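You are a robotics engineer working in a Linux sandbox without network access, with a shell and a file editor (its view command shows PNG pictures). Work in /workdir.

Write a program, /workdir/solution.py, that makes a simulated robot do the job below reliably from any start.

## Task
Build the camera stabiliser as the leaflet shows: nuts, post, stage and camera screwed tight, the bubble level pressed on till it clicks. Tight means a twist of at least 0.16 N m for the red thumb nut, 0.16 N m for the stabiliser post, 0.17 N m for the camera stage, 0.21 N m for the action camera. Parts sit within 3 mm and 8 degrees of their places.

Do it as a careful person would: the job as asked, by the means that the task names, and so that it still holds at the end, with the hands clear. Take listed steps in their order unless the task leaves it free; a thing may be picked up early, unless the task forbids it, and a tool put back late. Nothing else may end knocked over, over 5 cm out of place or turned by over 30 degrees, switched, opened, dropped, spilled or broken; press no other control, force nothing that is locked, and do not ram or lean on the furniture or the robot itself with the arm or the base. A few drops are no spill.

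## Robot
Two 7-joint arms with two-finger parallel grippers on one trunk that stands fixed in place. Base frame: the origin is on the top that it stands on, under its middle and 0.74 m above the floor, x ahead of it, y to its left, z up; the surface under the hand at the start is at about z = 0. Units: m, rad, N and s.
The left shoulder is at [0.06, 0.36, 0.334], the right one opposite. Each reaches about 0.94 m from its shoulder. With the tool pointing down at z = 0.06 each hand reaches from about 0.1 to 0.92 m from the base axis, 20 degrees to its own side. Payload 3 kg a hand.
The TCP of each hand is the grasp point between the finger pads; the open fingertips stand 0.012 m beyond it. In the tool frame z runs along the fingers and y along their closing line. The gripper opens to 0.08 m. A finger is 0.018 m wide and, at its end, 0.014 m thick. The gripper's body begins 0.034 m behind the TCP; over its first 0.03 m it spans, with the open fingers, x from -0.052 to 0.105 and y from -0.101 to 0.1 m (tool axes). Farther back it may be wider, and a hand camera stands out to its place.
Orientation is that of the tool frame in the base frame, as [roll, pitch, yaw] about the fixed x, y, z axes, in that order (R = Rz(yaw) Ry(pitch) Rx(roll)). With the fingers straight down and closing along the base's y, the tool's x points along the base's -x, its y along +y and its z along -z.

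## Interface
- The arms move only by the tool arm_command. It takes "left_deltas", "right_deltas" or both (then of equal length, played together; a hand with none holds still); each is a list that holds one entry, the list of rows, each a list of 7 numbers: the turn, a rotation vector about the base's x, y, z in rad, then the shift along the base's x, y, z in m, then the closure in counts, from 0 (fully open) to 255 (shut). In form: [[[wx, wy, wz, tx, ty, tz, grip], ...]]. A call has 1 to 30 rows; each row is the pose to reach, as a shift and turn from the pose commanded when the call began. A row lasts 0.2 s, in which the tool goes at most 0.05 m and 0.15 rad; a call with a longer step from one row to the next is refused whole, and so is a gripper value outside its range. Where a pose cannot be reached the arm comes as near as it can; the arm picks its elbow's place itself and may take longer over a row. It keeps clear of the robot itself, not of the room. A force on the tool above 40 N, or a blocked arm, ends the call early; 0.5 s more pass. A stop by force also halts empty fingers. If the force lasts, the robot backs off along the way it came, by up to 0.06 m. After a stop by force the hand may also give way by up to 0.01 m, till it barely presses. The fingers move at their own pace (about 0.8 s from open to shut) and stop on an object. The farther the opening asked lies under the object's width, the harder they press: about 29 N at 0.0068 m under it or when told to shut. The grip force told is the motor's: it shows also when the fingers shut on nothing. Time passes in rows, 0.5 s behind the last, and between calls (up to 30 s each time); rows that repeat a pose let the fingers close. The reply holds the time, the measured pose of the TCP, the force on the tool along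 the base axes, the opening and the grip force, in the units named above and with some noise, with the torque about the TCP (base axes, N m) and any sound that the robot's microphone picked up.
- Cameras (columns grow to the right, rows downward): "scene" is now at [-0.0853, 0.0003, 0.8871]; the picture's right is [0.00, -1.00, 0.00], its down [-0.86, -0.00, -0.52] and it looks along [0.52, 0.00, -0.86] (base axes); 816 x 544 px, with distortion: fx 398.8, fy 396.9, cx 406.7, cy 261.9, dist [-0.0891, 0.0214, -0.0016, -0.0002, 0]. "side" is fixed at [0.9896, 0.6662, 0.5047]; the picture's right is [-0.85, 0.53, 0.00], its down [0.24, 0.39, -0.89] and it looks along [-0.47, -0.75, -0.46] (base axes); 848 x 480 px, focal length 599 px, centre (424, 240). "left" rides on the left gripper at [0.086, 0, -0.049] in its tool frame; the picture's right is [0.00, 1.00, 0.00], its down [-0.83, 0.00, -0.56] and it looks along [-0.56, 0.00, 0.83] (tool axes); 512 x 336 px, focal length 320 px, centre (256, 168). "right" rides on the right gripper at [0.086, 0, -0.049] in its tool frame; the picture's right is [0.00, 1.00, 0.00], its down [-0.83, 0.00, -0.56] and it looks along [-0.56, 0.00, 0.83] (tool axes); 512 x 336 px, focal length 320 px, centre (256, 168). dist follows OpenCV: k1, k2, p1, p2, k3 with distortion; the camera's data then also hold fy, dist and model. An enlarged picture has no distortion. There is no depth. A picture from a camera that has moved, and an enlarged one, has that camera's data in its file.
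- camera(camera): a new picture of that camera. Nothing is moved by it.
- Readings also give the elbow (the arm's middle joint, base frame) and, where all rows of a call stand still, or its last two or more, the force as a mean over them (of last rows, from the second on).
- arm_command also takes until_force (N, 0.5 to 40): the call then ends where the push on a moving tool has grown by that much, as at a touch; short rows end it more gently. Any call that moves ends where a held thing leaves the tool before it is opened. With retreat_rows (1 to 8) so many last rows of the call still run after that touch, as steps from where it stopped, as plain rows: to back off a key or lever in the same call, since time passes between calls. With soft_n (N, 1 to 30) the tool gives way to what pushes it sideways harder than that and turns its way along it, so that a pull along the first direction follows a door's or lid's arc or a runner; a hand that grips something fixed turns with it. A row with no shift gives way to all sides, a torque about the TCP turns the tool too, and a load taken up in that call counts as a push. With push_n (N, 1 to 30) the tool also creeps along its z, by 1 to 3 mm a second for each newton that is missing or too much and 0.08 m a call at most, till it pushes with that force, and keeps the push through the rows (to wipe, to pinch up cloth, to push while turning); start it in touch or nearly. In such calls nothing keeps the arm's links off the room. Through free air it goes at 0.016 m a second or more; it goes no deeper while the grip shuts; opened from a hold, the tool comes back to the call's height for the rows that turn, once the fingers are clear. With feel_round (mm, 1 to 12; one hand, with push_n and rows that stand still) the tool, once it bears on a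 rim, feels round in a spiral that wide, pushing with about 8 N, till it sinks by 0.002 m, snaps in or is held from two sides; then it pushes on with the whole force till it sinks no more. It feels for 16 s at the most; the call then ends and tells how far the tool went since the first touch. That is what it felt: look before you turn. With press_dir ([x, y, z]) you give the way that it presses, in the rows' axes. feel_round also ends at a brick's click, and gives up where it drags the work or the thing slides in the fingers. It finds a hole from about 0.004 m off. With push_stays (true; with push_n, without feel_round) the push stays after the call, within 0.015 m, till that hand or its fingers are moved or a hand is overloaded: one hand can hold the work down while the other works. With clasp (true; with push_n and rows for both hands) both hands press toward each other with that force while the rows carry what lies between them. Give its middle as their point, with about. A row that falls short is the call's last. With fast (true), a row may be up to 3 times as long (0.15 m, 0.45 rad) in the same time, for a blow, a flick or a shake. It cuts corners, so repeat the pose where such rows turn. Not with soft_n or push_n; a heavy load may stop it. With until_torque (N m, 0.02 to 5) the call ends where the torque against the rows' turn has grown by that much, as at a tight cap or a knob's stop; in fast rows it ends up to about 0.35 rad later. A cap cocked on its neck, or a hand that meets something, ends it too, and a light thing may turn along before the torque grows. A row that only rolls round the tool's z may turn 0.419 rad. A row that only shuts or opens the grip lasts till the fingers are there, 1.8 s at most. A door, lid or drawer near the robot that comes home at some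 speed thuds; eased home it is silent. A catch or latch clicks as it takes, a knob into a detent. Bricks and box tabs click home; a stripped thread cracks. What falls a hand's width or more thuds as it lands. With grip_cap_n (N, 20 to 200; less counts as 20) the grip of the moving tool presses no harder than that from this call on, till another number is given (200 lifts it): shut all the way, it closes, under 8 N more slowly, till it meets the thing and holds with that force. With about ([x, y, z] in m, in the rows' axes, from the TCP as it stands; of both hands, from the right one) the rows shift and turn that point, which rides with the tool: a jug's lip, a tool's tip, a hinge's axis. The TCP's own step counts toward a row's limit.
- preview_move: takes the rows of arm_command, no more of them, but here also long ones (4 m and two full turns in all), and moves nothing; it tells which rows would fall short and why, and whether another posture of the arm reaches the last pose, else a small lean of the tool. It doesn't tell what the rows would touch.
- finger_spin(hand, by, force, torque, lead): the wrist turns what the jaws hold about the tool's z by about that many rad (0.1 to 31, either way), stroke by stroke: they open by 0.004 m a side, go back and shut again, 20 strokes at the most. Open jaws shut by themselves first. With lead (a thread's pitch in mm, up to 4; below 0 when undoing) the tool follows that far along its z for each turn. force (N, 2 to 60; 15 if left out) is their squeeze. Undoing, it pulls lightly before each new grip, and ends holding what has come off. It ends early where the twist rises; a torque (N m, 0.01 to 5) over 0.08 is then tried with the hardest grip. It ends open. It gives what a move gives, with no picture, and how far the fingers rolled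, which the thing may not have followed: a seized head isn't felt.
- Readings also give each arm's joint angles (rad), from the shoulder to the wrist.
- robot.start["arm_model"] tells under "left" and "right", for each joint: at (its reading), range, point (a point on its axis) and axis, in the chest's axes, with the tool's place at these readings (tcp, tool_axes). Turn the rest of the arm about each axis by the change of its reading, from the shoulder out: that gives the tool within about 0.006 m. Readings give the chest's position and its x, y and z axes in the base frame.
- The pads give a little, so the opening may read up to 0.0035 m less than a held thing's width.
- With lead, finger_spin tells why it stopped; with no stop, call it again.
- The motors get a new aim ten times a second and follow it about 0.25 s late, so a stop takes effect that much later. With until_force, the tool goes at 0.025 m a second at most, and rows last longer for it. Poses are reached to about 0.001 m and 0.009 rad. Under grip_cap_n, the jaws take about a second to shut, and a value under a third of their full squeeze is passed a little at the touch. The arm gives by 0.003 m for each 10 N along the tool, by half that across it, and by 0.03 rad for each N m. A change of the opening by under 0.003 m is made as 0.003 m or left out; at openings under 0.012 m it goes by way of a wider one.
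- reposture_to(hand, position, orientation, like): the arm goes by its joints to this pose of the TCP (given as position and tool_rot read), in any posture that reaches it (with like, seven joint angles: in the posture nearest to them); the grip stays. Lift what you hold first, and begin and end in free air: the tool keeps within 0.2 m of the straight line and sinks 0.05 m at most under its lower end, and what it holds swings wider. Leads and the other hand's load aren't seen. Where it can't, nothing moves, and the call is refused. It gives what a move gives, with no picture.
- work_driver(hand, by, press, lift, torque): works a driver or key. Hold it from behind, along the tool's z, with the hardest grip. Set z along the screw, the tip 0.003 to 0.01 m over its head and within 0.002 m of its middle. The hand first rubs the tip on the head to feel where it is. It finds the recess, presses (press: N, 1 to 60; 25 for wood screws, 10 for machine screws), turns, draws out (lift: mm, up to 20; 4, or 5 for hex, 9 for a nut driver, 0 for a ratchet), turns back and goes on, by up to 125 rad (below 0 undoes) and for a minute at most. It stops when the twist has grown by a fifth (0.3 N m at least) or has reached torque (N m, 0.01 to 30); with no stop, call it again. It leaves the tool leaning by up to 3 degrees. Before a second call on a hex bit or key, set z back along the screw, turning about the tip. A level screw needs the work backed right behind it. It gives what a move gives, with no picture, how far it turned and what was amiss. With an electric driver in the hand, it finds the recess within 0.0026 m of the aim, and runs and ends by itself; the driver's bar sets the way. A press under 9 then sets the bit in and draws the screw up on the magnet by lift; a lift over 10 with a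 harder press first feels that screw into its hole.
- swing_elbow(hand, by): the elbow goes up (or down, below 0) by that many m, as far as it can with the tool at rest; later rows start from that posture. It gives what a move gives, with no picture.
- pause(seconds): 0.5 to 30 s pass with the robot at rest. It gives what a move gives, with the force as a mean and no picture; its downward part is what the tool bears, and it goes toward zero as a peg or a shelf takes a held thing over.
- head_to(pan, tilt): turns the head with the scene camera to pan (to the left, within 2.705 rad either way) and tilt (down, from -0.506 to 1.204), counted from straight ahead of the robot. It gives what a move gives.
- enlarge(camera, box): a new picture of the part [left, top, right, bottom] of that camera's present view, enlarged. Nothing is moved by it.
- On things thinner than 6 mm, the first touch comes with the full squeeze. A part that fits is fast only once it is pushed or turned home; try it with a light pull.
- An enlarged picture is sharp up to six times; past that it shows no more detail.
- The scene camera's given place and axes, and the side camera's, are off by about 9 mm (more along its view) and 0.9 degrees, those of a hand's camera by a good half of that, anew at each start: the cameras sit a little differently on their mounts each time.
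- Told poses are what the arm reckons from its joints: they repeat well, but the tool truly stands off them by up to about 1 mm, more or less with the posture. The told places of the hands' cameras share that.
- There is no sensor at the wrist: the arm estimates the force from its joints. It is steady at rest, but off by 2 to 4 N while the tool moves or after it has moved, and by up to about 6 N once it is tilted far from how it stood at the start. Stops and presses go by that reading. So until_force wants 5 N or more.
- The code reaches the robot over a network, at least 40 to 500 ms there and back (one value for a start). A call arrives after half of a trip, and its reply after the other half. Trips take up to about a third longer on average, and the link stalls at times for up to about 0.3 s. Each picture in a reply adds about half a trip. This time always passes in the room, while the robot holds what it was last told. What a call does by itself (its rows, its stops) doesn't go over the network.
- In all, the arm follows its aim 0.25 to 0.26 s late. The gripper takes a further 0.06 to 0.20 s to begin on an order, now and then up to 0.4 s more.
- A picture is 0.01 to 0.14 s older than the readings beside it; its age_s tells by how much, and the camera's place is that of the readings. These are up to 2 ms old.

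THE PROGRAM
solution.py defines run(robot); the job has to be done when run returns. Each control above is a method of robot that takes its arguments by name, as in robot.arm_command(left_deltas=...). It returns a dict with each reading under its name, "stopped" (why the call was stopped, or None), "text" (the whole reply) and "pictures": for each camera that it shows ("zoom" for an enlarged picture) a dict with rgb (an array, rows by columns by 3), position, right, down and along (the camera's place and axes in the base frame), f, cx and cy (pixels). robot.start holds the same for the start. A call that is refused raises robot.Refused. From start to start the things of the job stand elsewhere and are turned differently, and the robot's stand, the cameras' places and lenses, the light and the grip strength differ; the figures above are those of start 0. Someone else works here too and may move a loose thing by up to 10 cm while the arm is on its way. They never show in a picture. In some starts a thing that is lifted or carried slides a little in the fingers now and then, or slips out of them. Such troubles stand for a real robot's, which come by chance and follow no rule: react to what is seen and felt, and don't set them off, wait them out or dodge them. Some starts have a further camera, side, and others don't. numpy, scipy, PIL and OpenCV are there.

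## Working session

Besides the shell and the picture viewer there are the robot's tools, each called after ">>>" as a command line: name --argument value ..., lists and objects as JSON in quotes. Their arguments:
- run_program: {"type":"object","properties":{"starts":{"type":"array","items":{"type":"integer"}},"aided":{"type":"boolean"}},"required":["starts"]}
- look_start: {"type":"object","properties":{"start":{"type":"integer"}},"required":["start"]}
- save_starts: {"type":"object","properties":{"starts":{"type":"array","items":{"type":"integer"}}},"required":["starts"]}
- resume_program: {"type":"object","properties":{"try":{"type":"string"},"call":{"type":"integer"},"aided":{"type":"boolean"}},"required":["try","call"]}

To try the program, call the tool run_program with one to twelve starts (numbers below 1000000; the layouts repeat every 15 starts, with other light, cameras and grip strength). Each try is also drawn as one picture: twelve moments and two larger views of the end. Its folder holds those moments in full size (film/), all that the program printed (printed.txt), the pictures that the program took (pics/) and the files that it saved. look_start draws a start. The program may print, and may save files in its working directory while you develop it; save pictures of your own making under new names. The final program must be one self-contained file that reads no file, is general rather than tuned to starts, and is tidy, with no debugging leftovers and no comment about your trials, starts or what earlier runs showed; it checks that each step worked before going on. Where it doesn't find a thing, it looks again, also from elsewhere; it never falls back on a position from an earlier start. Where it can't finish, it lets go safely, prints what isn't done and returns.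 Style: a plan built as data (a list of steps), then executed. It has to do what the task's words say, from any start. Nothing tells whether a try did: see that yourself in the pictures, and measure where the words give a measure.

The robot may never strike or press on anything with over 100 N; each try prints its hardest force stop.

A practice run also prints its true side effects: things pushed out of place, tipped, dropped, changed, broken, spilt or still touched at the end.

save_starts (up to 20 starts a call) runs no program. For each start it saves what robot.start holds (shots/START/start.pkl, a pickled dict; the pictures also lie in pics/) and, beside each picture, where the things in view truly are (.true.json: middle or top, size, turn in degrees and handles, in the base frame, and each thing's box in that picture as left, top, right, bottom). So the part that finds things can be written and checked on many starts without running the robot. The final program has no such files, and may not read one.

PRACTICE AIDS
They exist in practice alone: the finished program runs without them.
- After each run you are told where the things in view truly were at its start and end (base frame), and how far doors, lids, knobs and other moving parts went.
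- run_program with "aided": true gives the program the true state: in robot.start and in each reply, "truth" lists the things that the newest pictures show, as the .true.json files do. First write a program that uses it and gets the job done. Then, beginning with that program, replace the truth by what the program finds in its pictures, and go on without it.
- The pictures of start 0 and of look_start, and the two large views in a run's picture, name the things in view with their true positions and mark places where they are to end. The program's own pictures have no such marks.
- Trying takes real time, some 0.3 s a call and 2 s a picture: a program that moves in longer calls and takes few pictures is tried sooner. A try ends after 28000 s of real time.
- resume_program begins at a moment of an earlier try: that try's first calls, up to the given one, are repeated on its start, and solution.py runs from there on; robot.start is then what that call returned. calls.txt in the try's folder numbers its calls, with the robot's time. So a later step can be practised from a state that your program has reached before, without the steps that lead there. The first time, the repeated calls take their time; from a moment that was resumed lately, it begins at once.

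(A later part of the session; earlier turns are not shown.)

```bash
cd /workdir; sed -n 450,900p src/f_job.py
```

```text
                    break
            else:
                break
        self.eyes.forget(thing)
        raise Failed(f"found no way to take the {step.kind.name}")

    # ---- mounting

    def lowest(self, tool, tip):
        """A tool pose, raised so far that the palm stays over a pin's tip."""
        return raised(tool, tip[2] - PALM + 3 * MM) if norm((tool.p - tip)[:2]) < 0.02 else tool

    def way_to_seat(self, course, step):
        """The course, carried on till its load hangs over its pin."""
        seat, (carrier, tip) = self.seat(step), self.pin(step)
        tip = carrier.pose(tip)
        yaws = sorted(range(-180, 180, 15), key=abs) if step.heading is None else [step.heading]
        tools = [seat @ upright((0, 0, 0), yaw * DEG) @ course.load.pose.inverse() for yaw in yaws]
        if step.kind.round:
            tools.sort(key=lambda t: abs(lean_and_roll(course.pose, t)[1]) + abs(wrapped(t.yaw - np.pi)))
        elif tools[0].axis[2] > -0.9:
            tools.sort(key=lambda t: -t.axis @ (Y * -np.sign(course.arm.shoulder[1]) + 0.3 * X))
        for tool in tools:
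            low = self.lowest(tool.shifted(Z * MM), tip)
            opened = course.but(gap=min(FULL_GAP, course.gap + 0.012 * (course.arm.load is not None)))
            away = line(low, low.shifted(-low.axis * BACK_OFF), 0.01)
            if opened.is_clear([low, *away], CLOSE, self.bench.built):
                over = course.travel(tool.shifted(Z * (tip[2] - seat.p[2] + HOVER)))
                if over.straight(low, close_to=self.bench.built).straight(away[-1], close_to=self.bench.built):
                    return over
        return course.but(q=None)

    def free_roll(self, arm, sense):
        """How far the hand can roll where it is."""
        course = Course(arm)
        room = course.roll_room(sense)
        for angle in np.arange(0.2, room + 0.2, 0.2):
            if not course.is_clear([arm.pose.turned(Z * sense * angle).shifted(Z * 3 * MM)], CLOSE, self.bench.built):
                return angle - 0.2
        return room

    def line_up(self, arm, step):
        """Brings the held part over its pin by sight. Returns the pin's tip and the tool's pose at home."""
        for _ in range(3):
            carrier, tip = self.pin(step)
            part = arm.load.moved(arm.pose)
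            view = arm.snap(np.vstack([part.hull, around(carrier.pose(tip), 0.04)]))
            part = self.measure_load(arm, view)
            if arm.pose.axis[2] < -0.7:
                self.eyes.follow_work(view, [part])
                others, carrier = [part, *self.bench.apart_from(carrier, self.bench.mat)], copy(carrier)
                lean = 0.3 * (carrier.kind is POST)
                fit([carrier], [view], (2, 1.5, 1, 1), (1.5, 1.5, 0.1, lean, lean, 2), others, about=carrier.pose(tip))
            else:
                part = self.eyes.relate(part, arm.pose.p)
                arm.load = part.moved(arm.pose.inverse())
            tip = carrier.pose(tip)
            level = part.pose.turned(swing(part.pose.axis, Z))
            if step.heading is not None:
                level = upright(tip, self.seat(step).yaw + step.heading * DEG)
            over = Pose(np.r_[tip[:2], tip[2] + HOVER], level.R) @ arm.load.pose.inverse()
            if norm((part.pose.p - tip)[:2]) < 1.5 * MM and norm(turn_vector(level.R @ part.pose.R.T)) < 2 * DEG:
                break
            arm.go(over, 0.02)
        return tip, over.shifted(Z * (self.seat(step).p[2] - tip[2] - HOVER))

    def press(self, arm):
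        """Pushes down firmly and eases off again."""
        arm.go(arm.aim.shifted(-Z * 0.018), 0.001, until_force=PRESS)
        arm.go(raised(arm.aim, arm.pose.p[2]))

    def thread_bites(self, arm, step, entered):
        """Turns the held part a little under a light push: it has caught if it sinks in or stands a light pull.

        If it has not, it is turned back, so that the work cannot come up with it.
        """
        angle = min(0.9, self.free_roll(arm, -1))
        arm.roll(-angle, ROW_TURN, about=arm.pose(arm.load.pose.p), push_n=TOUCH)
        bites, seated = arm.pose.p[2] < entered, arm.aim.shifted(Z * MM)
        if not bites:
            arm.go(seated.shifted(Z * 5 * MM), 0.002)
            bites = arm.force[2] < -PULL
        arm.go(seated, 0.002)
        if bites:
            self.turned = angle
        else:
            back = min(angle + 0.3 * step.kind.round, self.free_roll(arm, 1))
            arm.roll(back, ROW_TURN, about=arm.pose(arm.load.pose.p))
        return bites

    def thread_on(self, arm, step):
        """Lowers the held part onto its pin, as far as it goes without turning."""
        for attempt in range(4):
            tip, home = self.line_up(arm, step)
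            length = tip[2] - self.seat(step).p[2]
            arm.settle(home.shifted(Z * (length + 3 * MM)), arm.load.pose.p)
            arm.clicked, self.turned, entered = False, 0.0, home.p[2] + length - step.entry * MM

            def slips_on(place):
                arm.go(Pose(np.r_[place.p[:2], self.lowest(home, tip).p[2]], place.R), 0.005, until_force=TOUCH)
                if step.push_fit and self.push_to_click(arm, step, home, False):
                    return True
                return arm.pose.p[2] < entered or step.turns and self.thread_bites(arm, step, entered)

            is_on = slips_on(home)
            if attempt and not is_on:
                arm.follow([arm.aim] * 3, push_n=TOUCH, feel_round=3 + attempt, press_dir=[0, 0, -1])
                is_on = slips_on(arm.aim)
            if is_on:
                return home.shifted((arm.pose.p - home.p) * (1, 1, 0))
            arm.go(raised(arm.aim, home.p[2] + length + HOVER), 0.01)
        raise Failed(f"the {step.kind.name} does not go onto its pin")

    def sight(self, arm, step, part):
        """Measures a part on its pin, from a second side if need be. Tells whether it is there."""
        kind, view = step.kind, None
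        reach = kind.radius if kind.round else 1.5 * kind.radius
        for _ in range(2):
            points = around(part.pose(Z * kind.height / 2), reach + 0.04)
            view = self.eyes.look(arm, points, 0.14 + 1.5 * reach, part, view)
            seen = self.find_on_pin(view, step, part)
            if seen.score > PLAUSIBLE:
                part.pose, part.score = seen.pose, seen.score
                return True
        return False

    def find_on_pin(self, view, step, part):
        bench, kind = self.bench, step.kind
        with bench.without(part):
            self.eyes.follow_work(view, [part], twisted=bool(step.turns))
            seat, (carrier, tip) = self.seat(step), self.pin(step)
            others, guesses = bench.apart_from(bench.mat), []
        highest = carrier.pose(tip)[2] - seat.p[2] if part is self.pending else MM
        for height, yaw in product(np.arange(0, highest, 3 * MM), range(0, 360, 360 if kind.round else 10)):
            pose = seat @ upright(Z * height, yaw * DEG) @ kind.hanging
            guesses.append(Thing(kind, pose))
            slide(view, guesses[-1], others, 1.5 * MM)
            guesses[-1].pose = pose
        guesses = sorted(guesses, key=lambda g: -g.score)[:4]
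        for guess in guesses:
            fit([guess], [view], (4, 3, 2, 1.5, 1), (0.2, 0.2, 3, 0, 0, 0 if kind.round else 8), others, about=seat.p)
            guess.score = likeness([guess], [view], others)
        return max(guesses, key=lambda g: g.score)

    def holds(self, arm, part):
        """The grasps for a part that sits on its pin, each with the course to just before it and on to it."""
        for grasp in sorted(grasps(self.bench, part, True),
                            key=lambda g: self.effort(arm, g) + 0.1 * abs(wrapped(g.pose.yaw - np.pi))):
            before = Course(arm, grasp.gap).travel(grasp.before)
            there = before.straight(grasp.pose, close_to=[part])
            if there:
                yield grasp, before, there

    def take_hold(self, arm, part):
        """Grips a part that sits on its pin, from above."""
        for grasp, course, _ in self.holds(arm, part):
            if grasp.pose.axis[2] < -0.99:
                return self.grip(arm, part, grasp, course)
        raise Failed(f"found no way to grip the {part.kind.name} on its pin")

    def drive(self, arm, step, drive_home, home, again):
        """Drives the held part home and lets go of it. Tells whether that felt right."""
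        if not self.pending:
            self.pending = arm.load.moved(arm.pose)
            self.bench.built.append(self.pending)
        try:
            with self.bench.without(self.pending):
                return drive_home(arm, step, home, again)
        finally:
            self.let_go(arm)

    def mount(self, step, drive_home):
        if self.pending:
            arm, felt_home = self.eyes.take(self.eyes.nearest_arms(self.pending.centre + Y * step.side)[0]), False
        else:
            arm = self.fetch(step)
            arm.run(self.way_to_seat(Course(arm), step))
            if step.turns and step.kind.round:
                arm.roll(max(0.0, self.free_roll(arm, 1) - 0.6))
            felt_home = self.drive(arm, step, drive_home, self.thread_on(arm, step), False)
        for tolerance in (3.2 * MM, 4.5 * MM, 4.5 * MM):
            if not self.sight(arm, step, self.pending):
                self.bench.built.remove(self.pending)
                self.pending = None
                raise Failed(f"the {step.kind.name} is not on its pin")
            height = self.pending.pose.p[2] - self.seat(step).p[2]
            if felt_home and height < tolerance:
                self.pending.pose = upright(self.seat(step).p, self.pending.pose.yaw) @ step.kind.hanging
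                self.pending = None
                return
            self.take_hold(arm, self.pending)
            felt_home = self.drive(arm, step, drive_home, arm.aim.shifted(-Z * height), True)
        raise Failed(f"the {step.kind.name} does not go home")

    def push_down(self, arm, step, home, again):
        if again:
            arm.go(home, 0.003, until_force=2 * TOUCH)
        return True

    def push_to_click(self, arm, step, home, again):
        if again or not arm.clicked:
            self.press(arm)
        return arm.clicked or again

    def try_twist(self, arm, gap):
        """Turns the held part on by a hair and opens the fingers. Returns the twist that this takes off the wrist."""
        arm.roll(-NUDGE, NUDGE * 0.6)
        twist, arm.load = arm.torque[2], None
        arm.set_gap(gap)
        return abs(twist - arm.torque[2])

    def turn_tight(self, arm, step, home, again):
        """Screws the held part down in strokes till, at the end of its thread, it bears its twist twice running."""
        width, axis, part, twists = arm.gap, arm.pose(arm.load.pose.p), self.pending, []
        free_run = step.turns * 2 * np.pi - LAST_BIT
        give_up = max(self.turned, free_run) + 5 * np.pi
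        if again:
            arm.go(home, 0.003, until_force=TOUCH)
        for _ in range(int(3 * step.turns) + 18):
            room, before = self.free_roll(arm, -1) - 3 * NUDGE, arm.pose
            quick = np.clip(free_run - self.turned, 0, room)
            strokes = (quick, ROW_ROLL, 0.4), (room - quick, 0.12 if width < 0.03 else 0.06, step.brake)
            for angle, rate, brake in strokes if room > 0.3 and not twists else ():
                sink = min(angle * THREAD_PITCH / (2 * np.pi), max(0.0, arm.aim.p[2] - home.p[2]))
                if angle > NUDGE and arm.roll(-angle, rate, sink, axis, until_torque=brake):
                    break
            twist = self.try_twist(arm, width + 0.012 if step.kind.round else FULL_GAP)
            twists = [*twists, twist] if twist > BEARS else []
            stroke = (0.2 + lean_and_roll(before, arm.pose)[1]) % (2 * np.pi) - 0.2
            part.pose, self.turned = part.pose.turned(-Z * stroke), self.turned + stroke
            faces_ahead = step.kind.round or not DEG < wrapped(part.pose.yaw - self.seat(step).yaw) < 25 * DEG
            if min([0, 0, *twists][-2:]) > step.twist and self.turned > free_run and faces_ahead or len(twists) == 6:
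                return True
            if self.turned > give_up:
                break
            arm.relax()
            arm.go(Pose(np.r_[axis[:2], max(arm.aim.p[2], home.p[2])], turn(swing(arm.aim.axis, -Z)) @ arm.aim.R))
            if self.free_roll(arm, -1) < (2 * NUDGE if twists else 2):
                back = self.free_roll(arm, 1)
                arm.roll(back if step.kind.round else np.pi * (back >= np.pi))
            arm.set_gap(0)
            if abs(arm.gap - width) > 3 * MM:
                raise Failed(f"the {step.kind.name} has come off its thread")
            axis = arm.aim.p
        return False

    # ---- the steps

    def look_round(self, step):
        self.bench.clear()
        self.eyes.first_survey()

    def tune_cameras(self, step):
        for arm in self.arms[::-1]:
            if not arm.calibrated:
                self.eyes.calibrate(self.eyes.take(arm))

    def slide_on(self, step):
        self.mount(step, self.push_down)

    def screw_on(self, step):
        self.mount(step, self.turn_tight)

    def press_on(self, step):
        self.mount(step, self.push_to_click)

    def stays_in_reach(self, thing):
        with self.foreseen(thing):
            roomy = [grasp for grasp in grasps(self.bench, thing, False) if grasp.margin == WIDE]
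            return any(self.way_to_grasp(arm, thing, grasp)[1] for arm in self.arms for grasp in roomy[:12])

    def make_room(self, step):
        """Moves those parts away that no hand could reach beside the growing stabiliser."""
        self.finish(step)
        near = [t for t in self.bench.loose if t.kind is not POST and norm(t.centre - self.bench.foot.centre) < 0.22]
        for thing in [t for t in near if not self.stays_in_reach(t)]:
            arm = self.eyes.take(self.eyes.nearest_arms(thing.centre + Y * 0.15)[0])
            self.eyes.examine(arm, thing)
            self.restage(arm, thing)

    def way_to_swing(self, arm, part, pivot, angle):
        """The most of an angle by which a part can be swung in one grasp, that grasp and the course to it."""
        ways = []
        for grasp, before, course in islice(self.holds(arm, part), 12):
            with self.bench.without(part):
                for partly in np.linspace(0, angle, int(abs(angle) / 0.25) + 2)[1:]:
                    pose = grasp.pose.turned(Z * partly, pivot)
                    course = course.straight(pose, close_to=self.bench.built)
                    if not course.straight(pose.shifted(-pose.axis * BACK_OFF), close_to=self.bench.built):
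                        break
                    ways.append((partly, grasp, before))
                else:
                    break
        return max(ways, key=lambda way: abs(way[0]), default=None)

    def point_handle(self, step):
        """Swings the handle round on the post till it points as the leaflet shows."""
        seated, handle = next(s for s in PLAN if s.kind is HANDLE), next(t for t in self.bench.built if t.kind is HANDLE)
        arm = self.eyes.take(max(self.arms, key=lambda arm: norm(arm.pose.p - arm.berth.p)))
        for attempt in range(6):
            if not self.sight(arm, seated, handle):
                raise Failed("the handle is not to be seen on the post")
            seat = self.seat(seated)
            handle.pose = upright(seat.p, handle.pose.yaw) @ HANDLE.hanging
            off = wrapped(seat.yaw - handle.pose.yaw)
            if abs(off) < 4 * DEG:
                return
            off += np.sign(off) * min(attempt, 2) * DEG
            way = self.way_to_swing(arm, handle, seat.p, off)
            if not way:
                arm = self.eyes.take(arm.other)
                continue
            self.grip(arm, handle, *way[1:])
            arm.roll(way[0], ROW_TURN, about=seat.p, until_torque=seated.brake)
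            handle.pose = arm.load.moved(arm.pose).pose
            self.let_go(arm)
        raise Failed("the handle does not point ahead")

    def finish(self, step):
        for arm in self.arms:
            arm.park()

    # ---- carrying out the plan

    def free_hands(self):
        """After a failure: puts down what is held, and backs off."""
        for arm in self.arms:
            arm.aim = arm.pose
            with suppress(Failed, self.robot.Refused):
                if arm.load:
                    arm.go(raised(arm.pose, max(t.top for t in self.bench.built) + arm.load.kind.height + 0.04), 0.01)
                    self.lay_down(arm)
                    continue
            with suppress(Failed, self.robot.Refused):
                if arm.load:
                    arm.go(Pose(arm.pose.p * (1, 1, 0), arm.pose.R), 0.01, until_force=TOUCH)
            with suppress(self.robot.Refused):
                if norm(arm.pose.p - arm.berth.p) > 0.01:
                    self.let_go(arm)

    def attempt(self, step):
        """Does a step, and after a failure looks round and tries again. Tells whether it is done."""
        for attempt in range(10 if step.needed else 2):
            try:
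                if attempt and self.bench.built:
                    self.eyes.survey()
                step.action(self, step)
                return True
            except (Failed, self.robot.Refused) as trouble:
                print(f"{step.name}: {trouble}")
                self.free_hands()
        return False

    def carry_out(self):
        """Works through the plan. Returns the steps that are not done."""
        left_out = []
        while self.to_do:
            step = self.to_do[0]
            if not self.attempt(step):
                if step.needed:
                    with suppress(Failed, self.robot.Refused):
                        self.finish(step)
                    break
                left_out.append(step)
            self.to_do.pop(0)
        return left_out + self.to_do


@dataclass(eq=False)
class Step:
    name: str
    action: object
    kind: Kind = None
    seat: tuple = None        # the part's place in the foot's frame, in mm
    turns: float = 0          # how long its thread is
    twist: float = 0          # N m that make it tight
    brake: float = 0.3        # N m at which a turn is broken off
    entry: float = 3          # mm by which it has surely slipped over its pin
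    heading: float = None     # degrees against the foot at which it is set on, to face ahead when it is tight
    side: int = 1             # the hand that is preferred: 1 is the left one
    push_fit: bool = False
    needed: bool = True       # whether the later steps depend on it


STUDS = (STUD_SPACING, -STUD_SPACING)
PLAN = [
    Step("look round", Job.look_round),
    Step("tune the hand cameras", Job.tune_cameras),
    *[Step("put on a large counterweight", Job.slide_on, LARGE, (x, 0, z), entry=6, side=-1)
      for z in (12, 22) for x in STUDS],
    *[Step("put on a small counterweight", Job.slide_on, SMALL, (x, 0, 32), entry=6, side=-1) for x in STUDS],
    *[Step("screw on a thumb nut", Job.screw_on, NUT, (x, 0, 41), turns=6.5, twist=0.16, side=-1) for x in STUDS],
    Step("make room round the foot", Job.make_room, needed=False),
    Step("screw on the post", Job.screw_on, POST, (0, 0, 12), turns=4, twist=0.16, brake=0.22),
    Step("put on the bearing ring", Job.slide_on, RING, (0, 0, 128), entry=16),
    Step("put on the handle", Job.slide_on, HANDLE, (0, 0, 136), entry=16),
    Step("point the handle ahead", Job.point_handle, needed=False),
    Step("put on the collar", Job.slide_on, COLLAR, (0, 0, 156), entry=16),
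    Step("screw on the stage", Job.screw_on, STAGE, (0, 0, 167.5), turns=3, twist=0.17),
    Step("screw on the camera", Job.screw_on, CAMERA, (0, 0, 189.5), turns=3, twist=0.21, heading=-4),
    Step("press on the bubble level", Job.press_on, LEVEL, (0, 0, 233.5), push_fit=True),
    Step("point the handle ahead again", Job.point_handle, needed=False),
    Step("take the hands away", Job.finish),
]


def run(robot):
    not_done = Job(robot, PLAN).carry_out()
    print("Not done: " + ", ".join(step.name for step in not_done) if not_done else "The stabiliser is built.")
```

```bash
cd /workdir; cat src/d_arm.py src/e_grasps.py
```

```text
# ---------------------------------------------------------------------------- the robot

FULL_GAP, FINGERTIP, PALM = 0.08, 0.012, 0.034
HAND_CAMERA = (0.086, 0, -0.049)
DOWN = np.diag([-1.0, 1.0, -1.0])
ROW_SHIFT, ROW_TURN, ROW_ROLL, MOST_ROWS = 0.045, 0.14, 0.41, 30
REST_POSTURE = [-0.35, -0.52, -0.32, 2.48, -0.17, 1.15, 0.03]
SAFE_HEIGHT = 0.38


@lru_cache(maxsize=None)
def hand_spheres(gap_mm):
    """Spheres that fill the hand: rows of x, y, z and radius in the tool's frame."""
    rows = []
    for side, z in product((1, -1), (10, 4, -2, -8, -15, -22, -29)):
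        thickness = 14 + 0.28 * (10 - z)
        rows += [(x, side * (gap_mm / 2 + y), z, 2) for x in (-7, 7) for y in (2, thickness - 2)]
        rows += [(0, side * (gap_mm + thickness) / 2, min(z, 5), 7)]
    rows += [(x, y, -47, 13) for x in (-9, 9) for y in np.linspace(-89, 89, 16)]
    rows += [(0, y, z, 30) for z in (-66, -84) for y in np.linspace(-73, 73, 9)]
    rows += [(-38, y, z, 16) for y in (-8, 8) for z in (-63, -74)] + [(-49, y, -48, 4) for y in (-16, 0, 16)]
    rows += [(94, 0, -62, 25), (74, 0, -75, 15), (55, 0, -86, 15), (36, 0, -93, 15)]
    rows += [(0, y, -132, 32) for y in (-60, 60)] + [(0, 0, z, 50) for z in range(-130, -290, -30)]
    return np.array(rows) * MM


def placed(spheres, poses):
    return np.vstack([np.c_[pose(spheres[:, :3]), spheres[:, 3]] for pose in poses])


def hand_at(pose, gap):
    return placed(hand_spheres(round(gap / MM)), [pose])


def distance_between(spheres, points):
    return (norm(spheres[:, None, :3] - points) - spheres[:, 3:]).min()


def lean_and_roll(a, b):
    """The turn from a to b, split into a swing of the z axis and a roll about it."""
    lean = swing(a.axis, b.axis)
    return lean, turn_vector(b.R @ (turn(lean) @ a.R).T) @ b.axis


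def line(a, b, shift=ROW_SHIFT, angle=ROW_TURN, winding=0):
    """Evenly spaced poses after a, up to b, with so many more whole rolls on the way."""
    lean, roll = lean_and_roll(a, b)
    roll += winding * 2 * np.pi
    count = int(max(norm(b.p - a.p) / shift, np.hypot(norm(lean), roll) / angle)) + 1
    return [Pose(a.p + (b.p - a.p) * s, turn(lean * s) @ turn(a.axis * roll * s) @ a.R)
            for s in np.arange(1, count + 1) / count]


def raised(pose, height):
    return pose.shifted(Z * max(0.0, height - pose.p[2]))


class Chain:
    """The kinematics of an arm."""

    def __init__(self, model, chest):
        self.zero, self.range = np.array(model["at"]), np.array(model["range"])
        self.points, self.axes = chest(model["point"]), unit(np.array(model["axis"])) @ chest.R.T
        self.tool = chest @ Pose(model["tcp"], Rotation.from_matrix(np.transpose(model["tool_axes"])).as_matrix())

    def forward(self, q):
        """The tool's pose, and a point on each joint's axis with its direction."""
        link, points, axes = Pose(), [], []
        for point, axis, angle in zip(self.points, self.axes, q - self.zero):
            points.append(link(point))
            axes.append(link.R @ axis)
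            R = turn(axis * angle)
            link = link @ Pose(point - R @ point, R)
        return link @ self.tool, np.array(points), np.array(axes)

    def follow(self, q, poses):
        """The last posture and the spheres that the arm sweeps; no posture if out of reach."""
        swept = []
        for pose in poses:
            before = q
            for _ in range(2):
                tool, points, axes = self.forward(q)
                J = np.vstack([np.cross(axes, tool.p - points).T, axes.T])
                miss = np.r_[pose.p - tool.p, cv2.Rodrigues(pose.R @ tool.R.T)[0].ravel()]
                q = q + J.T @ np.linalg.solve(J @ J.T + 1e-6 * np.eye(6), miss)
            at_limit = (q < self.range[:, 0] + 0.08) & (q < before) | (q > self.range[:, 1] - 0.08) & (q > before)
            if at_limit.any() or q[3] < min(0.7, before[3]) or np.abs(q - before).max() > 0.4:
                return None, None
            forearm, inward = np.linspace(points[3], points[5], 6), -axes[5] * np.sign(points[1, 1])
            swept += [np.linspace(points[1], points[3], 5), forearm + 0.075 * inward, forearm - 0.015 * inward,
                      points[6:]]
        return q, np.insert(np.vstack(swept), 3, 0.06, axis=1)


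class Course:
    """A motion that is played through on the models. It is false once it has met an obstacle."""

    def __init__(self, arm, gap=None):
        self.arm, self.pose, self.q, self.load = arm, arm.pose, arm.q, arm.load
        self.gap, self.rows, self.in_reach = gap or arm.gap, [], True
        self.own_base, self.other_arm = arm.middle_line()[:6], arm.other.middle_line()

    def __bool__(self):
        return self.q is not None

    def but(self, **changes):
        course = copy(self)
        vars(course).update(changes)
        return course

    def is_clear(self, poses, margin, close_to=()):
        spheres = hand_spheres(round(self.gap / MM))
        if self.load and not close_to:
            hull = self.load.hull[::len(self.load.kind.hull) // 80 + 1]
            spheres = np.vstack([spheres, np.insert(hull, 3, MM, axis=1)])
        return self.arm.bench.is_clear(placed(spheres, poses), margin, close_to)

    def straight(self, goal, margin=CLOSE, close_to=(), winding=0):
        if not (self and self.is_clear([goal], margin, close_to)
                and self.is_clear(line(self.pose, goal, 0.01, 0.08, winding), margin, close_to)):
            return self.but(q=None)
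        rows = line(self.pose, goal, winding=winding)
        q, links = self.arm.chain.follow(self.q, rows)
        if q is None:
            return self.but(q=None, in_reach=False)
        hand = placed(hand_spheres(80)[::3], rows)
        if not (self.arm.bench.is_clear(links, margin) and distance_between(hand, self.own_base) > 0.11
                and distance_between(np.vstack([hand, links]), self.other_arm) > 0.135):
            return self.but(q=None)
        return self.but(pose=goal, q=q, rows=[*self.rows, *rows, goal])

    def into_the_open(self):
        """Steps aside from the work if it overhangs the hand."""
        bench = self.arm.bench
        if bench.built and not self.is_clear(line(self.pose, raised(self.pose, SAFE_HEIGHT), 0.02), HAIR):
            aside = self.pose.shifted(0.07 * unit((self.pose.p - bench.foot.pose.p) * (1, 1, 0)))
            return self.straight(aside, HAIR) or self
        return self

    def travel(self, goal, margin=WIDE):
        """Up, across and down, as low as the things on the way allow."""
        if not self or not self.is_clear([goal], CLOSE):
            return self.but(q=None)
        start = self.into_the_open()
        for winding in (0, -np.sign(lean_and_roll(start.pose, goal)[1])):
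            lowest = min(start.pose.p[2], goal.p[2])
            for height in np.arange(lowest, max(lowest, SAFE_HEIGHT) + 0.05, 0.04):
                up, over = raised(start.pose, height), raised(goal, height)
                course = start.straight(up, HAIR) if height > start.pose.p[2] else start
                course = course.straight(over, margin, winding=winding)
                course = course.straight(goal) if height > goal.p[2] else course
                if course:
                    return course
                if not course.in_reach:
                    break
        return self.but(q=None)

    def roll_room(self, sense):
        """How far the wrist can still roll, anticlockwise (1) or clockwise (-1) seen from above."""
        rising = int(sense * self.arm.chain.forward(self.q)[2][6, 2] > 0)
        return max(0.0, abs(self.arm.chain.range[6, rising] - self.q[6]) - 0.15)


class Camera:
    def __init__(self, robot, name, bench):
        self.robot, self.name, self.bench = robot, name, bench
        picture = robot.start["pictures"][name]
        self.f, self.size = picture["f"], np.array(picture["rgb"].shape[1::-1])
        self.centre = np.array([picture["cx"], picture["cy"]])
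        self.mount, self.mat_colour = Pose(), MAT_COLOUR * 255
        self.offset = np.zeros(3)  # between the places told with its pictures and those that the arm reckons

    def snap(self, told, points):
        """An enlarged view of some points, from the camera's told pose."""
        local = (told @ self.mount).local(points)
        pixels = np.clip(self.centre + self.f * local[:, :2] / np.maximum(local[:, 2:], 0.01), 0, self.size)
        half = self.size / 2 * np.clip((np.ptp(pixels, axis=0) / self.size).max(), 1 / 6, 1)
        middle = np.clip((pixels.min(0) + pixels.max(0)) / 2, half, self.size - half)
        box = np.r_[middle - half, middle + half].round().astype(int).tolist()
        picture = self.robot.enlarge(camera=self.name, box=box)["pictures"]["zoom"]
        return View({**picture, "position": picture["position"] - self.offset}, self.mount, self.mat_colour)

    def balance(self, view):
        """Takes the mat's colour from a view that shows enough of it."""
        pixels = np.array(list(product(np.linspace(0.05, 0.95, 16), repeat=2))) * view.size
        points = view.on_plane(pixels, MAT_HEIGHT + MM)
        bare = (self.bench.outside(points) < -0.015) & view.in_sight(points, self.bench.things)
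        if bare.mean() > 0.25:
            view.mat_colour = self.mat_colour = view.colour_at(points[bare])
        return view


class Arm:
    def __init__(self, robot, side, bench):
        self.robot, self.side, self.bench, start = robot, side, bench, robot.start
        chest = Pose(start["chest position"], np.transpose(start["chest axes"]))
        self.chain = Chain(start["arm_model"][side], chest)
        self.shoulder, self.other, self.clicked = self.chain.points[1], None, False
        self.read(start)
        self.aim, self.closure = self.pose, 0.0  # what was last commanded
        self.load = None                         # the held part, in the tool's frame
        self.camera, self.calibrated = Camera(robot, side, bench), False
        told = camera_pose(start["pictures"][side])
        self.lens = Pose(HAND_CAMERA, self.pose.R.T @ told.R)
        self.camera.offset = told.p - self.pose(HAND_CAMERA)
        outward = np.sign(self.shoulder[1])
        self.berth = Pose(self.shoulder * (1, 1, 0) + (0.3, 0.26 * outward, 0.36), turn(Z * 0.6 * outward) @ DOWN)

    def read(self, reply):
        def own(name):
            return np.array(reply[f"{self.side}_{name}"])

        self.pose = Pose(own("position"), Rotation.from_euler("xyz", own("tool_rot")).as_matrix())
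        self.q, self.gap = own("joint angles"), float(own("finger_gap"))
        self.force, self.torque = own("wrist_force"), own("ft_torque")
        self.clicked |= "click" in reply["text"] or "snap" in reply["text"]

    def middle_line(self):
        """Points along the arm, from its base to its wrist."""
        corners = [self.shoulder * (1, 1, 0), *self.chain.forward(self.q)[1][1:6:2]]
        return np.vstack([np.linspace(a, b, 6) for a, b in zip(corners, corners[1:])])

    def follow(self, poses, **options):
        """Sends poses as rows. Returns why the arm was stopped, if it was."""
        for first in range(0, len(poses), MOST_ROWS):
            chunk = poses[first:first + MOST_ROWS]
            rows = [[*turn_vector(pose.R @ self.aim.R.T).tolist(), *(pose.p - self.aim.p).tolist(), self.closure]
                    for pose in chunk]
            reply = self.robot.arm_command(**{f"{self.side}_deltas": [rows]}, **options)
            self.read(reply)
            if reply["stopped"] and "until_force" in options and len(poses) > 1:
                way = unit(chunk[-1].p - self.aim.p)
                self.aim = self.aim.shifted(way * (way @ (self.pose.p - self.aim.p)))
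            else:
                self.aim = self.pose if reply["stopped"] or "push_n" in options else chunk[-1]
            if self.load and (self.gap < 0.004 or "left the tool" in str(reply["stopped"])):
                name, self.load = self.load.kind.name, None
                raise Failed(f"the {name} slipped out of the fingers")
            if reply["stopped"]:
                return reply["stopped"]
        return None

    def go(self, goal, shift=ROW_SHIFT, **options):
        return self.follow(line(self.aim, goal, shift), **options)

    def run(self, course):
        if not course:
            raise Failed("found no free way")
        if not self.load:
            self.closure = closure_for(course.gap)
        self.relax()
        if self.follow(course.rows) or norm(self.pose.p - course.pose.p) > 0.006:
            raise Failed("the arm was held up on its way")

    def relax(self):
        """In free air: takes the measured pose for the commanded one if the two have parted."""
        if norm(self.pose.p - self.aim.p) > 1.3 * MM or norm(turn_vector(self.pose.R @ self.aim.R.T)) > 0.6 * DEG:
            self.aim = self.pose

    def settle(self, goal, tip):
        """Comes down to a pose in free air, and again till a point of the tool is well placed."""
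        self.go(goal, 0.01)
        for _ in range(2):
            miss = (self.pose(tip) - goal(tip)) * (1, 1, 0)
            if norm(miss) > 0.5 * MM:
                self.aim = self.aim.shifted(0.7 * miss)
                self.follow([goal.shifted(Z * z * MM) for z in (6, 6, 3, 0)])

    def set_gap(self, gap):
        self.closure = closure_for(gap)
        self.follow([self.aim])

    def roll(self, angle, rate=ROW_ROLL, sink=0.0, about=None, **options):
        """Turns about the upright through a point, or through the tool, and sinks meanwhile."""
        about = self.aim.p if about is None else about
        if norm((about - self.aim.p)[:2]) > 0.1 * MM or angle_between(self.aim.axis, -Z) > DEG:
            rate = min(rate, ROW_TURN)
        count = int(abs(angle) / rate) + 1
        return self.follow([self.aim.turned(Z * angle * s, about).shifted(-Z * sink * s)
                            for s in np.arange(1, count + 1) / count], **options)

    def snap(self, points):
        view = self.camera.snap(self.pose @ self.lens, points)
        view.tool = view.told @ self.lens.inverse()
        view.in_the_way = [Thing(FINGER, view.tool @ upright(Y * side * self.gap / 2, np.arccos(side)))
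                           for side in (1, -1)]
        return self.camera.balance(view)

    def park(self):
        """Takes the hand out of the head camera's view and the other arm's way."""
        if norm(self.pose.p - self.berth.p) > 0.01:
            self.aim = self.pose
            self.follow(Course(self).into_the_open().rows)
            inward = unit((self.shoulder - self.pose.p) * (1, 1, 0))
            beyond_reach = max(0.0, norm((self.shoulder - self.pose.p)[:2]) - 0.65)
            over = raised(self.pose, SAFE_HEIGHT - 0.1)
            self.follow(line(self.aim, over) + line(over, raised(over, SAFE_HEIGHT).shifted(inward * beyond_reach)))
            angles = Rotation.from_matrix(self.berth.R).as_euler("xyz")
            try:
                self.read(self.robot.reposture_to(hand=self.side, position=self.berth.p.tolist(),
                                                  orientation=angles.tolist(), like=REST_POSTURE))
            except self.robot.Refused:
                self.run(Course(self).travel(self.berth))
            self.aim = self.pose


def closure_for(gap):
    return float(np.clip(255 * (1 - gap / FULL_GAP), 0, 255))

# ---------------------------------------------------------------------------- taking and laying down

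BACK_OFF = 0.055
# How far a grip may lie from the pads' middle, in mm: toward their tips, and toward their lower edge.
PINCHES = ((0, 0), (3, 0), (5, 0), (7, 0), (8.5, 0), (8.5, 3), (8.5, 5), (9.5, 0), (9.5, 4), (9.5, 6.5), (10.5, 0))


@dataclass
class Grasp:
    pose: Pose
    gap: float
    width: float
    load: Thing               # the part in the tool's frame
    margin: float
    cost: float

    @property
    def before(self):
        return self.pose.shifted(-self.pose.axis * BACK_OFF)


def tool_axes(thing, grip):
    """The orientations in which the fingers can close on a grip."""
    axis = thing.pose.axis
    if grip.axis is None:
        level = unit(swing(Z, axis)) if abs(axis[2]) < 0.999 else thing.pose.R[:, 0]
        closings = [turn(axis * a * DEG) @ level for a in range(0, 360, 15)]
    else:
        closings = [sign * thing.pose.R @ grip.axis for sign in (1, -1)]
    for y in closings:
        if abs(y[2]) < 0.6:
            down = unit(y * y[2] - Z)
            most = 80 if thing.centre[2] > 0.1 else 50
            leans = range(-most, most + 1, 10) if abs(y[2]) < 0.1 or grip.axis is not None else [0]
            for z in [turn(y * a * DEG) @ down for a in leans] + [-axis] * bool(abs(y @ axis) < 0.01 and axis[2] > 0.5):
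                yield np.column_stack([np.cross(y, z), y, z])


def grasps(bench, thing, to_mount, aside=0):
    """The free ways to take a thing, the best first; `to_mount` keeps those it can be mounted with.

    Where the fingers have no room at its middle, it is taken a few mm aside.
    """
    found = []
    for grip in thing.kind.grips:
        for R in tool_axes(thing, grip):
            tilt = angle_between(R[:, 2], -thing.pose.axis) / DEG
            camera_above = R[:, 0] @ thing.pose.axis > -0.1
            if to_mount and not (grip.tilt and grip.tilt[0] <= tilt <= grip.tilt[1] and camera_above):
                continue
            for (shallow, high), play in product(PINCHES, (14, 8)):
                if tilt < 1 and grip.at[2] + shallow < FINGERTIP / MM + grip.floor or high and (to_mount or aside):
                    continue
                off = np.array([aside + high * np.sign(R[2, 0]), 0, -shallow])
                pose = Pose(thing.pose(np.array(grip.at) * MM) + R @ off * MM, R)
                gap = min(FULL_GAP, (grip.width + play) * MM)
                if not bench.is_clear(hand_at(pose, gap), CLOSE, [thing]):
                    continue
                swept = np.vstack([hand_at(pose.shifted(-R[:, 2] * d), gap) for d in np.linspace(0, BACK_OFF, 7)])
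                margin = next((m for m in (WIDE, 0.01, CLOSE) if bench.is_clear(swept, m, [thing])), None)
                if margin:
                    cost = (0.5 * angle_between(R[:, 2], -Z) + abs(R[2, 1]) + 0.03 * (shallow + high + 14 - play)
                            + 50 * (WIDE - margin) + 40 * bench.intrusion(swept))
                    load = thing.moved(pose.inverse())
                    found.append(Grasp(pose, gap, grip.width * MM, load, margin, cost))
                    break
    if not (found or to_mount or aside):
        found = grasps(bench, thing, False, 4) + grasps(bench, thing, False, -4)
    return sorted(found, key=lambda g: g.cost)


def landings(load, R, gap):
    """Ways to lay a held part down over the origin: (cost, tool pose), the best first.

    Rests from which the part can be mounted are cheap. It may be let go a little tilted or high.
    """
    kind, found = load.kind, []
    spins = [turn(Z * a * DEG) for a in range(0, 360, 15 if kind.round else 360)]
    for up in {tuple((spin @ rest).round(6)) for rest in (*kind.ready, *kind.rests) for spin in spins}:
        full = swing(R @ load.pose.R @ up, Z)
        to_go = min(angle_between(np.array(up), ready) for ready in kind.ready)
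        steady = kind.steady if to_go < DEG else min(kind.steady, 14)
        for left in np.linspace(0, steady * DEG, 5) if norm(full) < 2 else ():
            tool = Pose(R=turn(full * max(0.0, 1 - left / max(norm(full), 1e-6))) @ R)
            part, hand = load.moved(tool), hand_at(tool, gap)
            lowest = part.hull[:, 2].min()
            drop = max(0.0, lowest - (hand[:, 2] - hand[:, 3]).min() + 2 * MM)
            if drop < 6 * MM and left <= norm(full):
                cost = 3 * to_go + 2 * left + 250 * drop + 0.1 * norm(full) + 0.5 * angle_between(tool.axis, -Z)
                found.append((cost, tool.shifted(-np.r_[part.centre[:2], lowest - drop])))
    return sorted(found, key=lambda f: f[0])


def free_spots(bench, kind, shoulder):
    """Bare places on the mat, well apart, the roomiest first. An arm should not pass the work to get there."""
    x, y = MAT.solids[1].half[:2] - kind.radius - 0.015
    spots = bench.mat.pose(grid((-x, x, 0.015), (-y, y, 0.015), MAT_HEIGHT))
    room = np.min([t.distance(spots + Z * min(t.top - 0.02, 0.09)) - (0.07 if t.top > 0.08 else 0)
                   for t in bench.apart_from(bench.mat)], axis=0) - kind.radius
    ways, work = (spots - shoulder)[:, :2], (bench.foot.centre - shoulder)[:2]
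    passing = norm(work - ways * np.minimum(ways @ work / norm(ways) ** 2, 1)[:, None])
    cost = 0.15 * np.abs(norm(ways) - 0.5) - np.minimum(room, 0.05) - np.minimum(passing, 0.18)
    chosen = []
    for spot in spots[np.argsort(cost)]:
        if len(chosen) < 12 and all(norm(spot - other) > 0.05 for other in chosen):
            chosen.append(spot)
    return chosen
```

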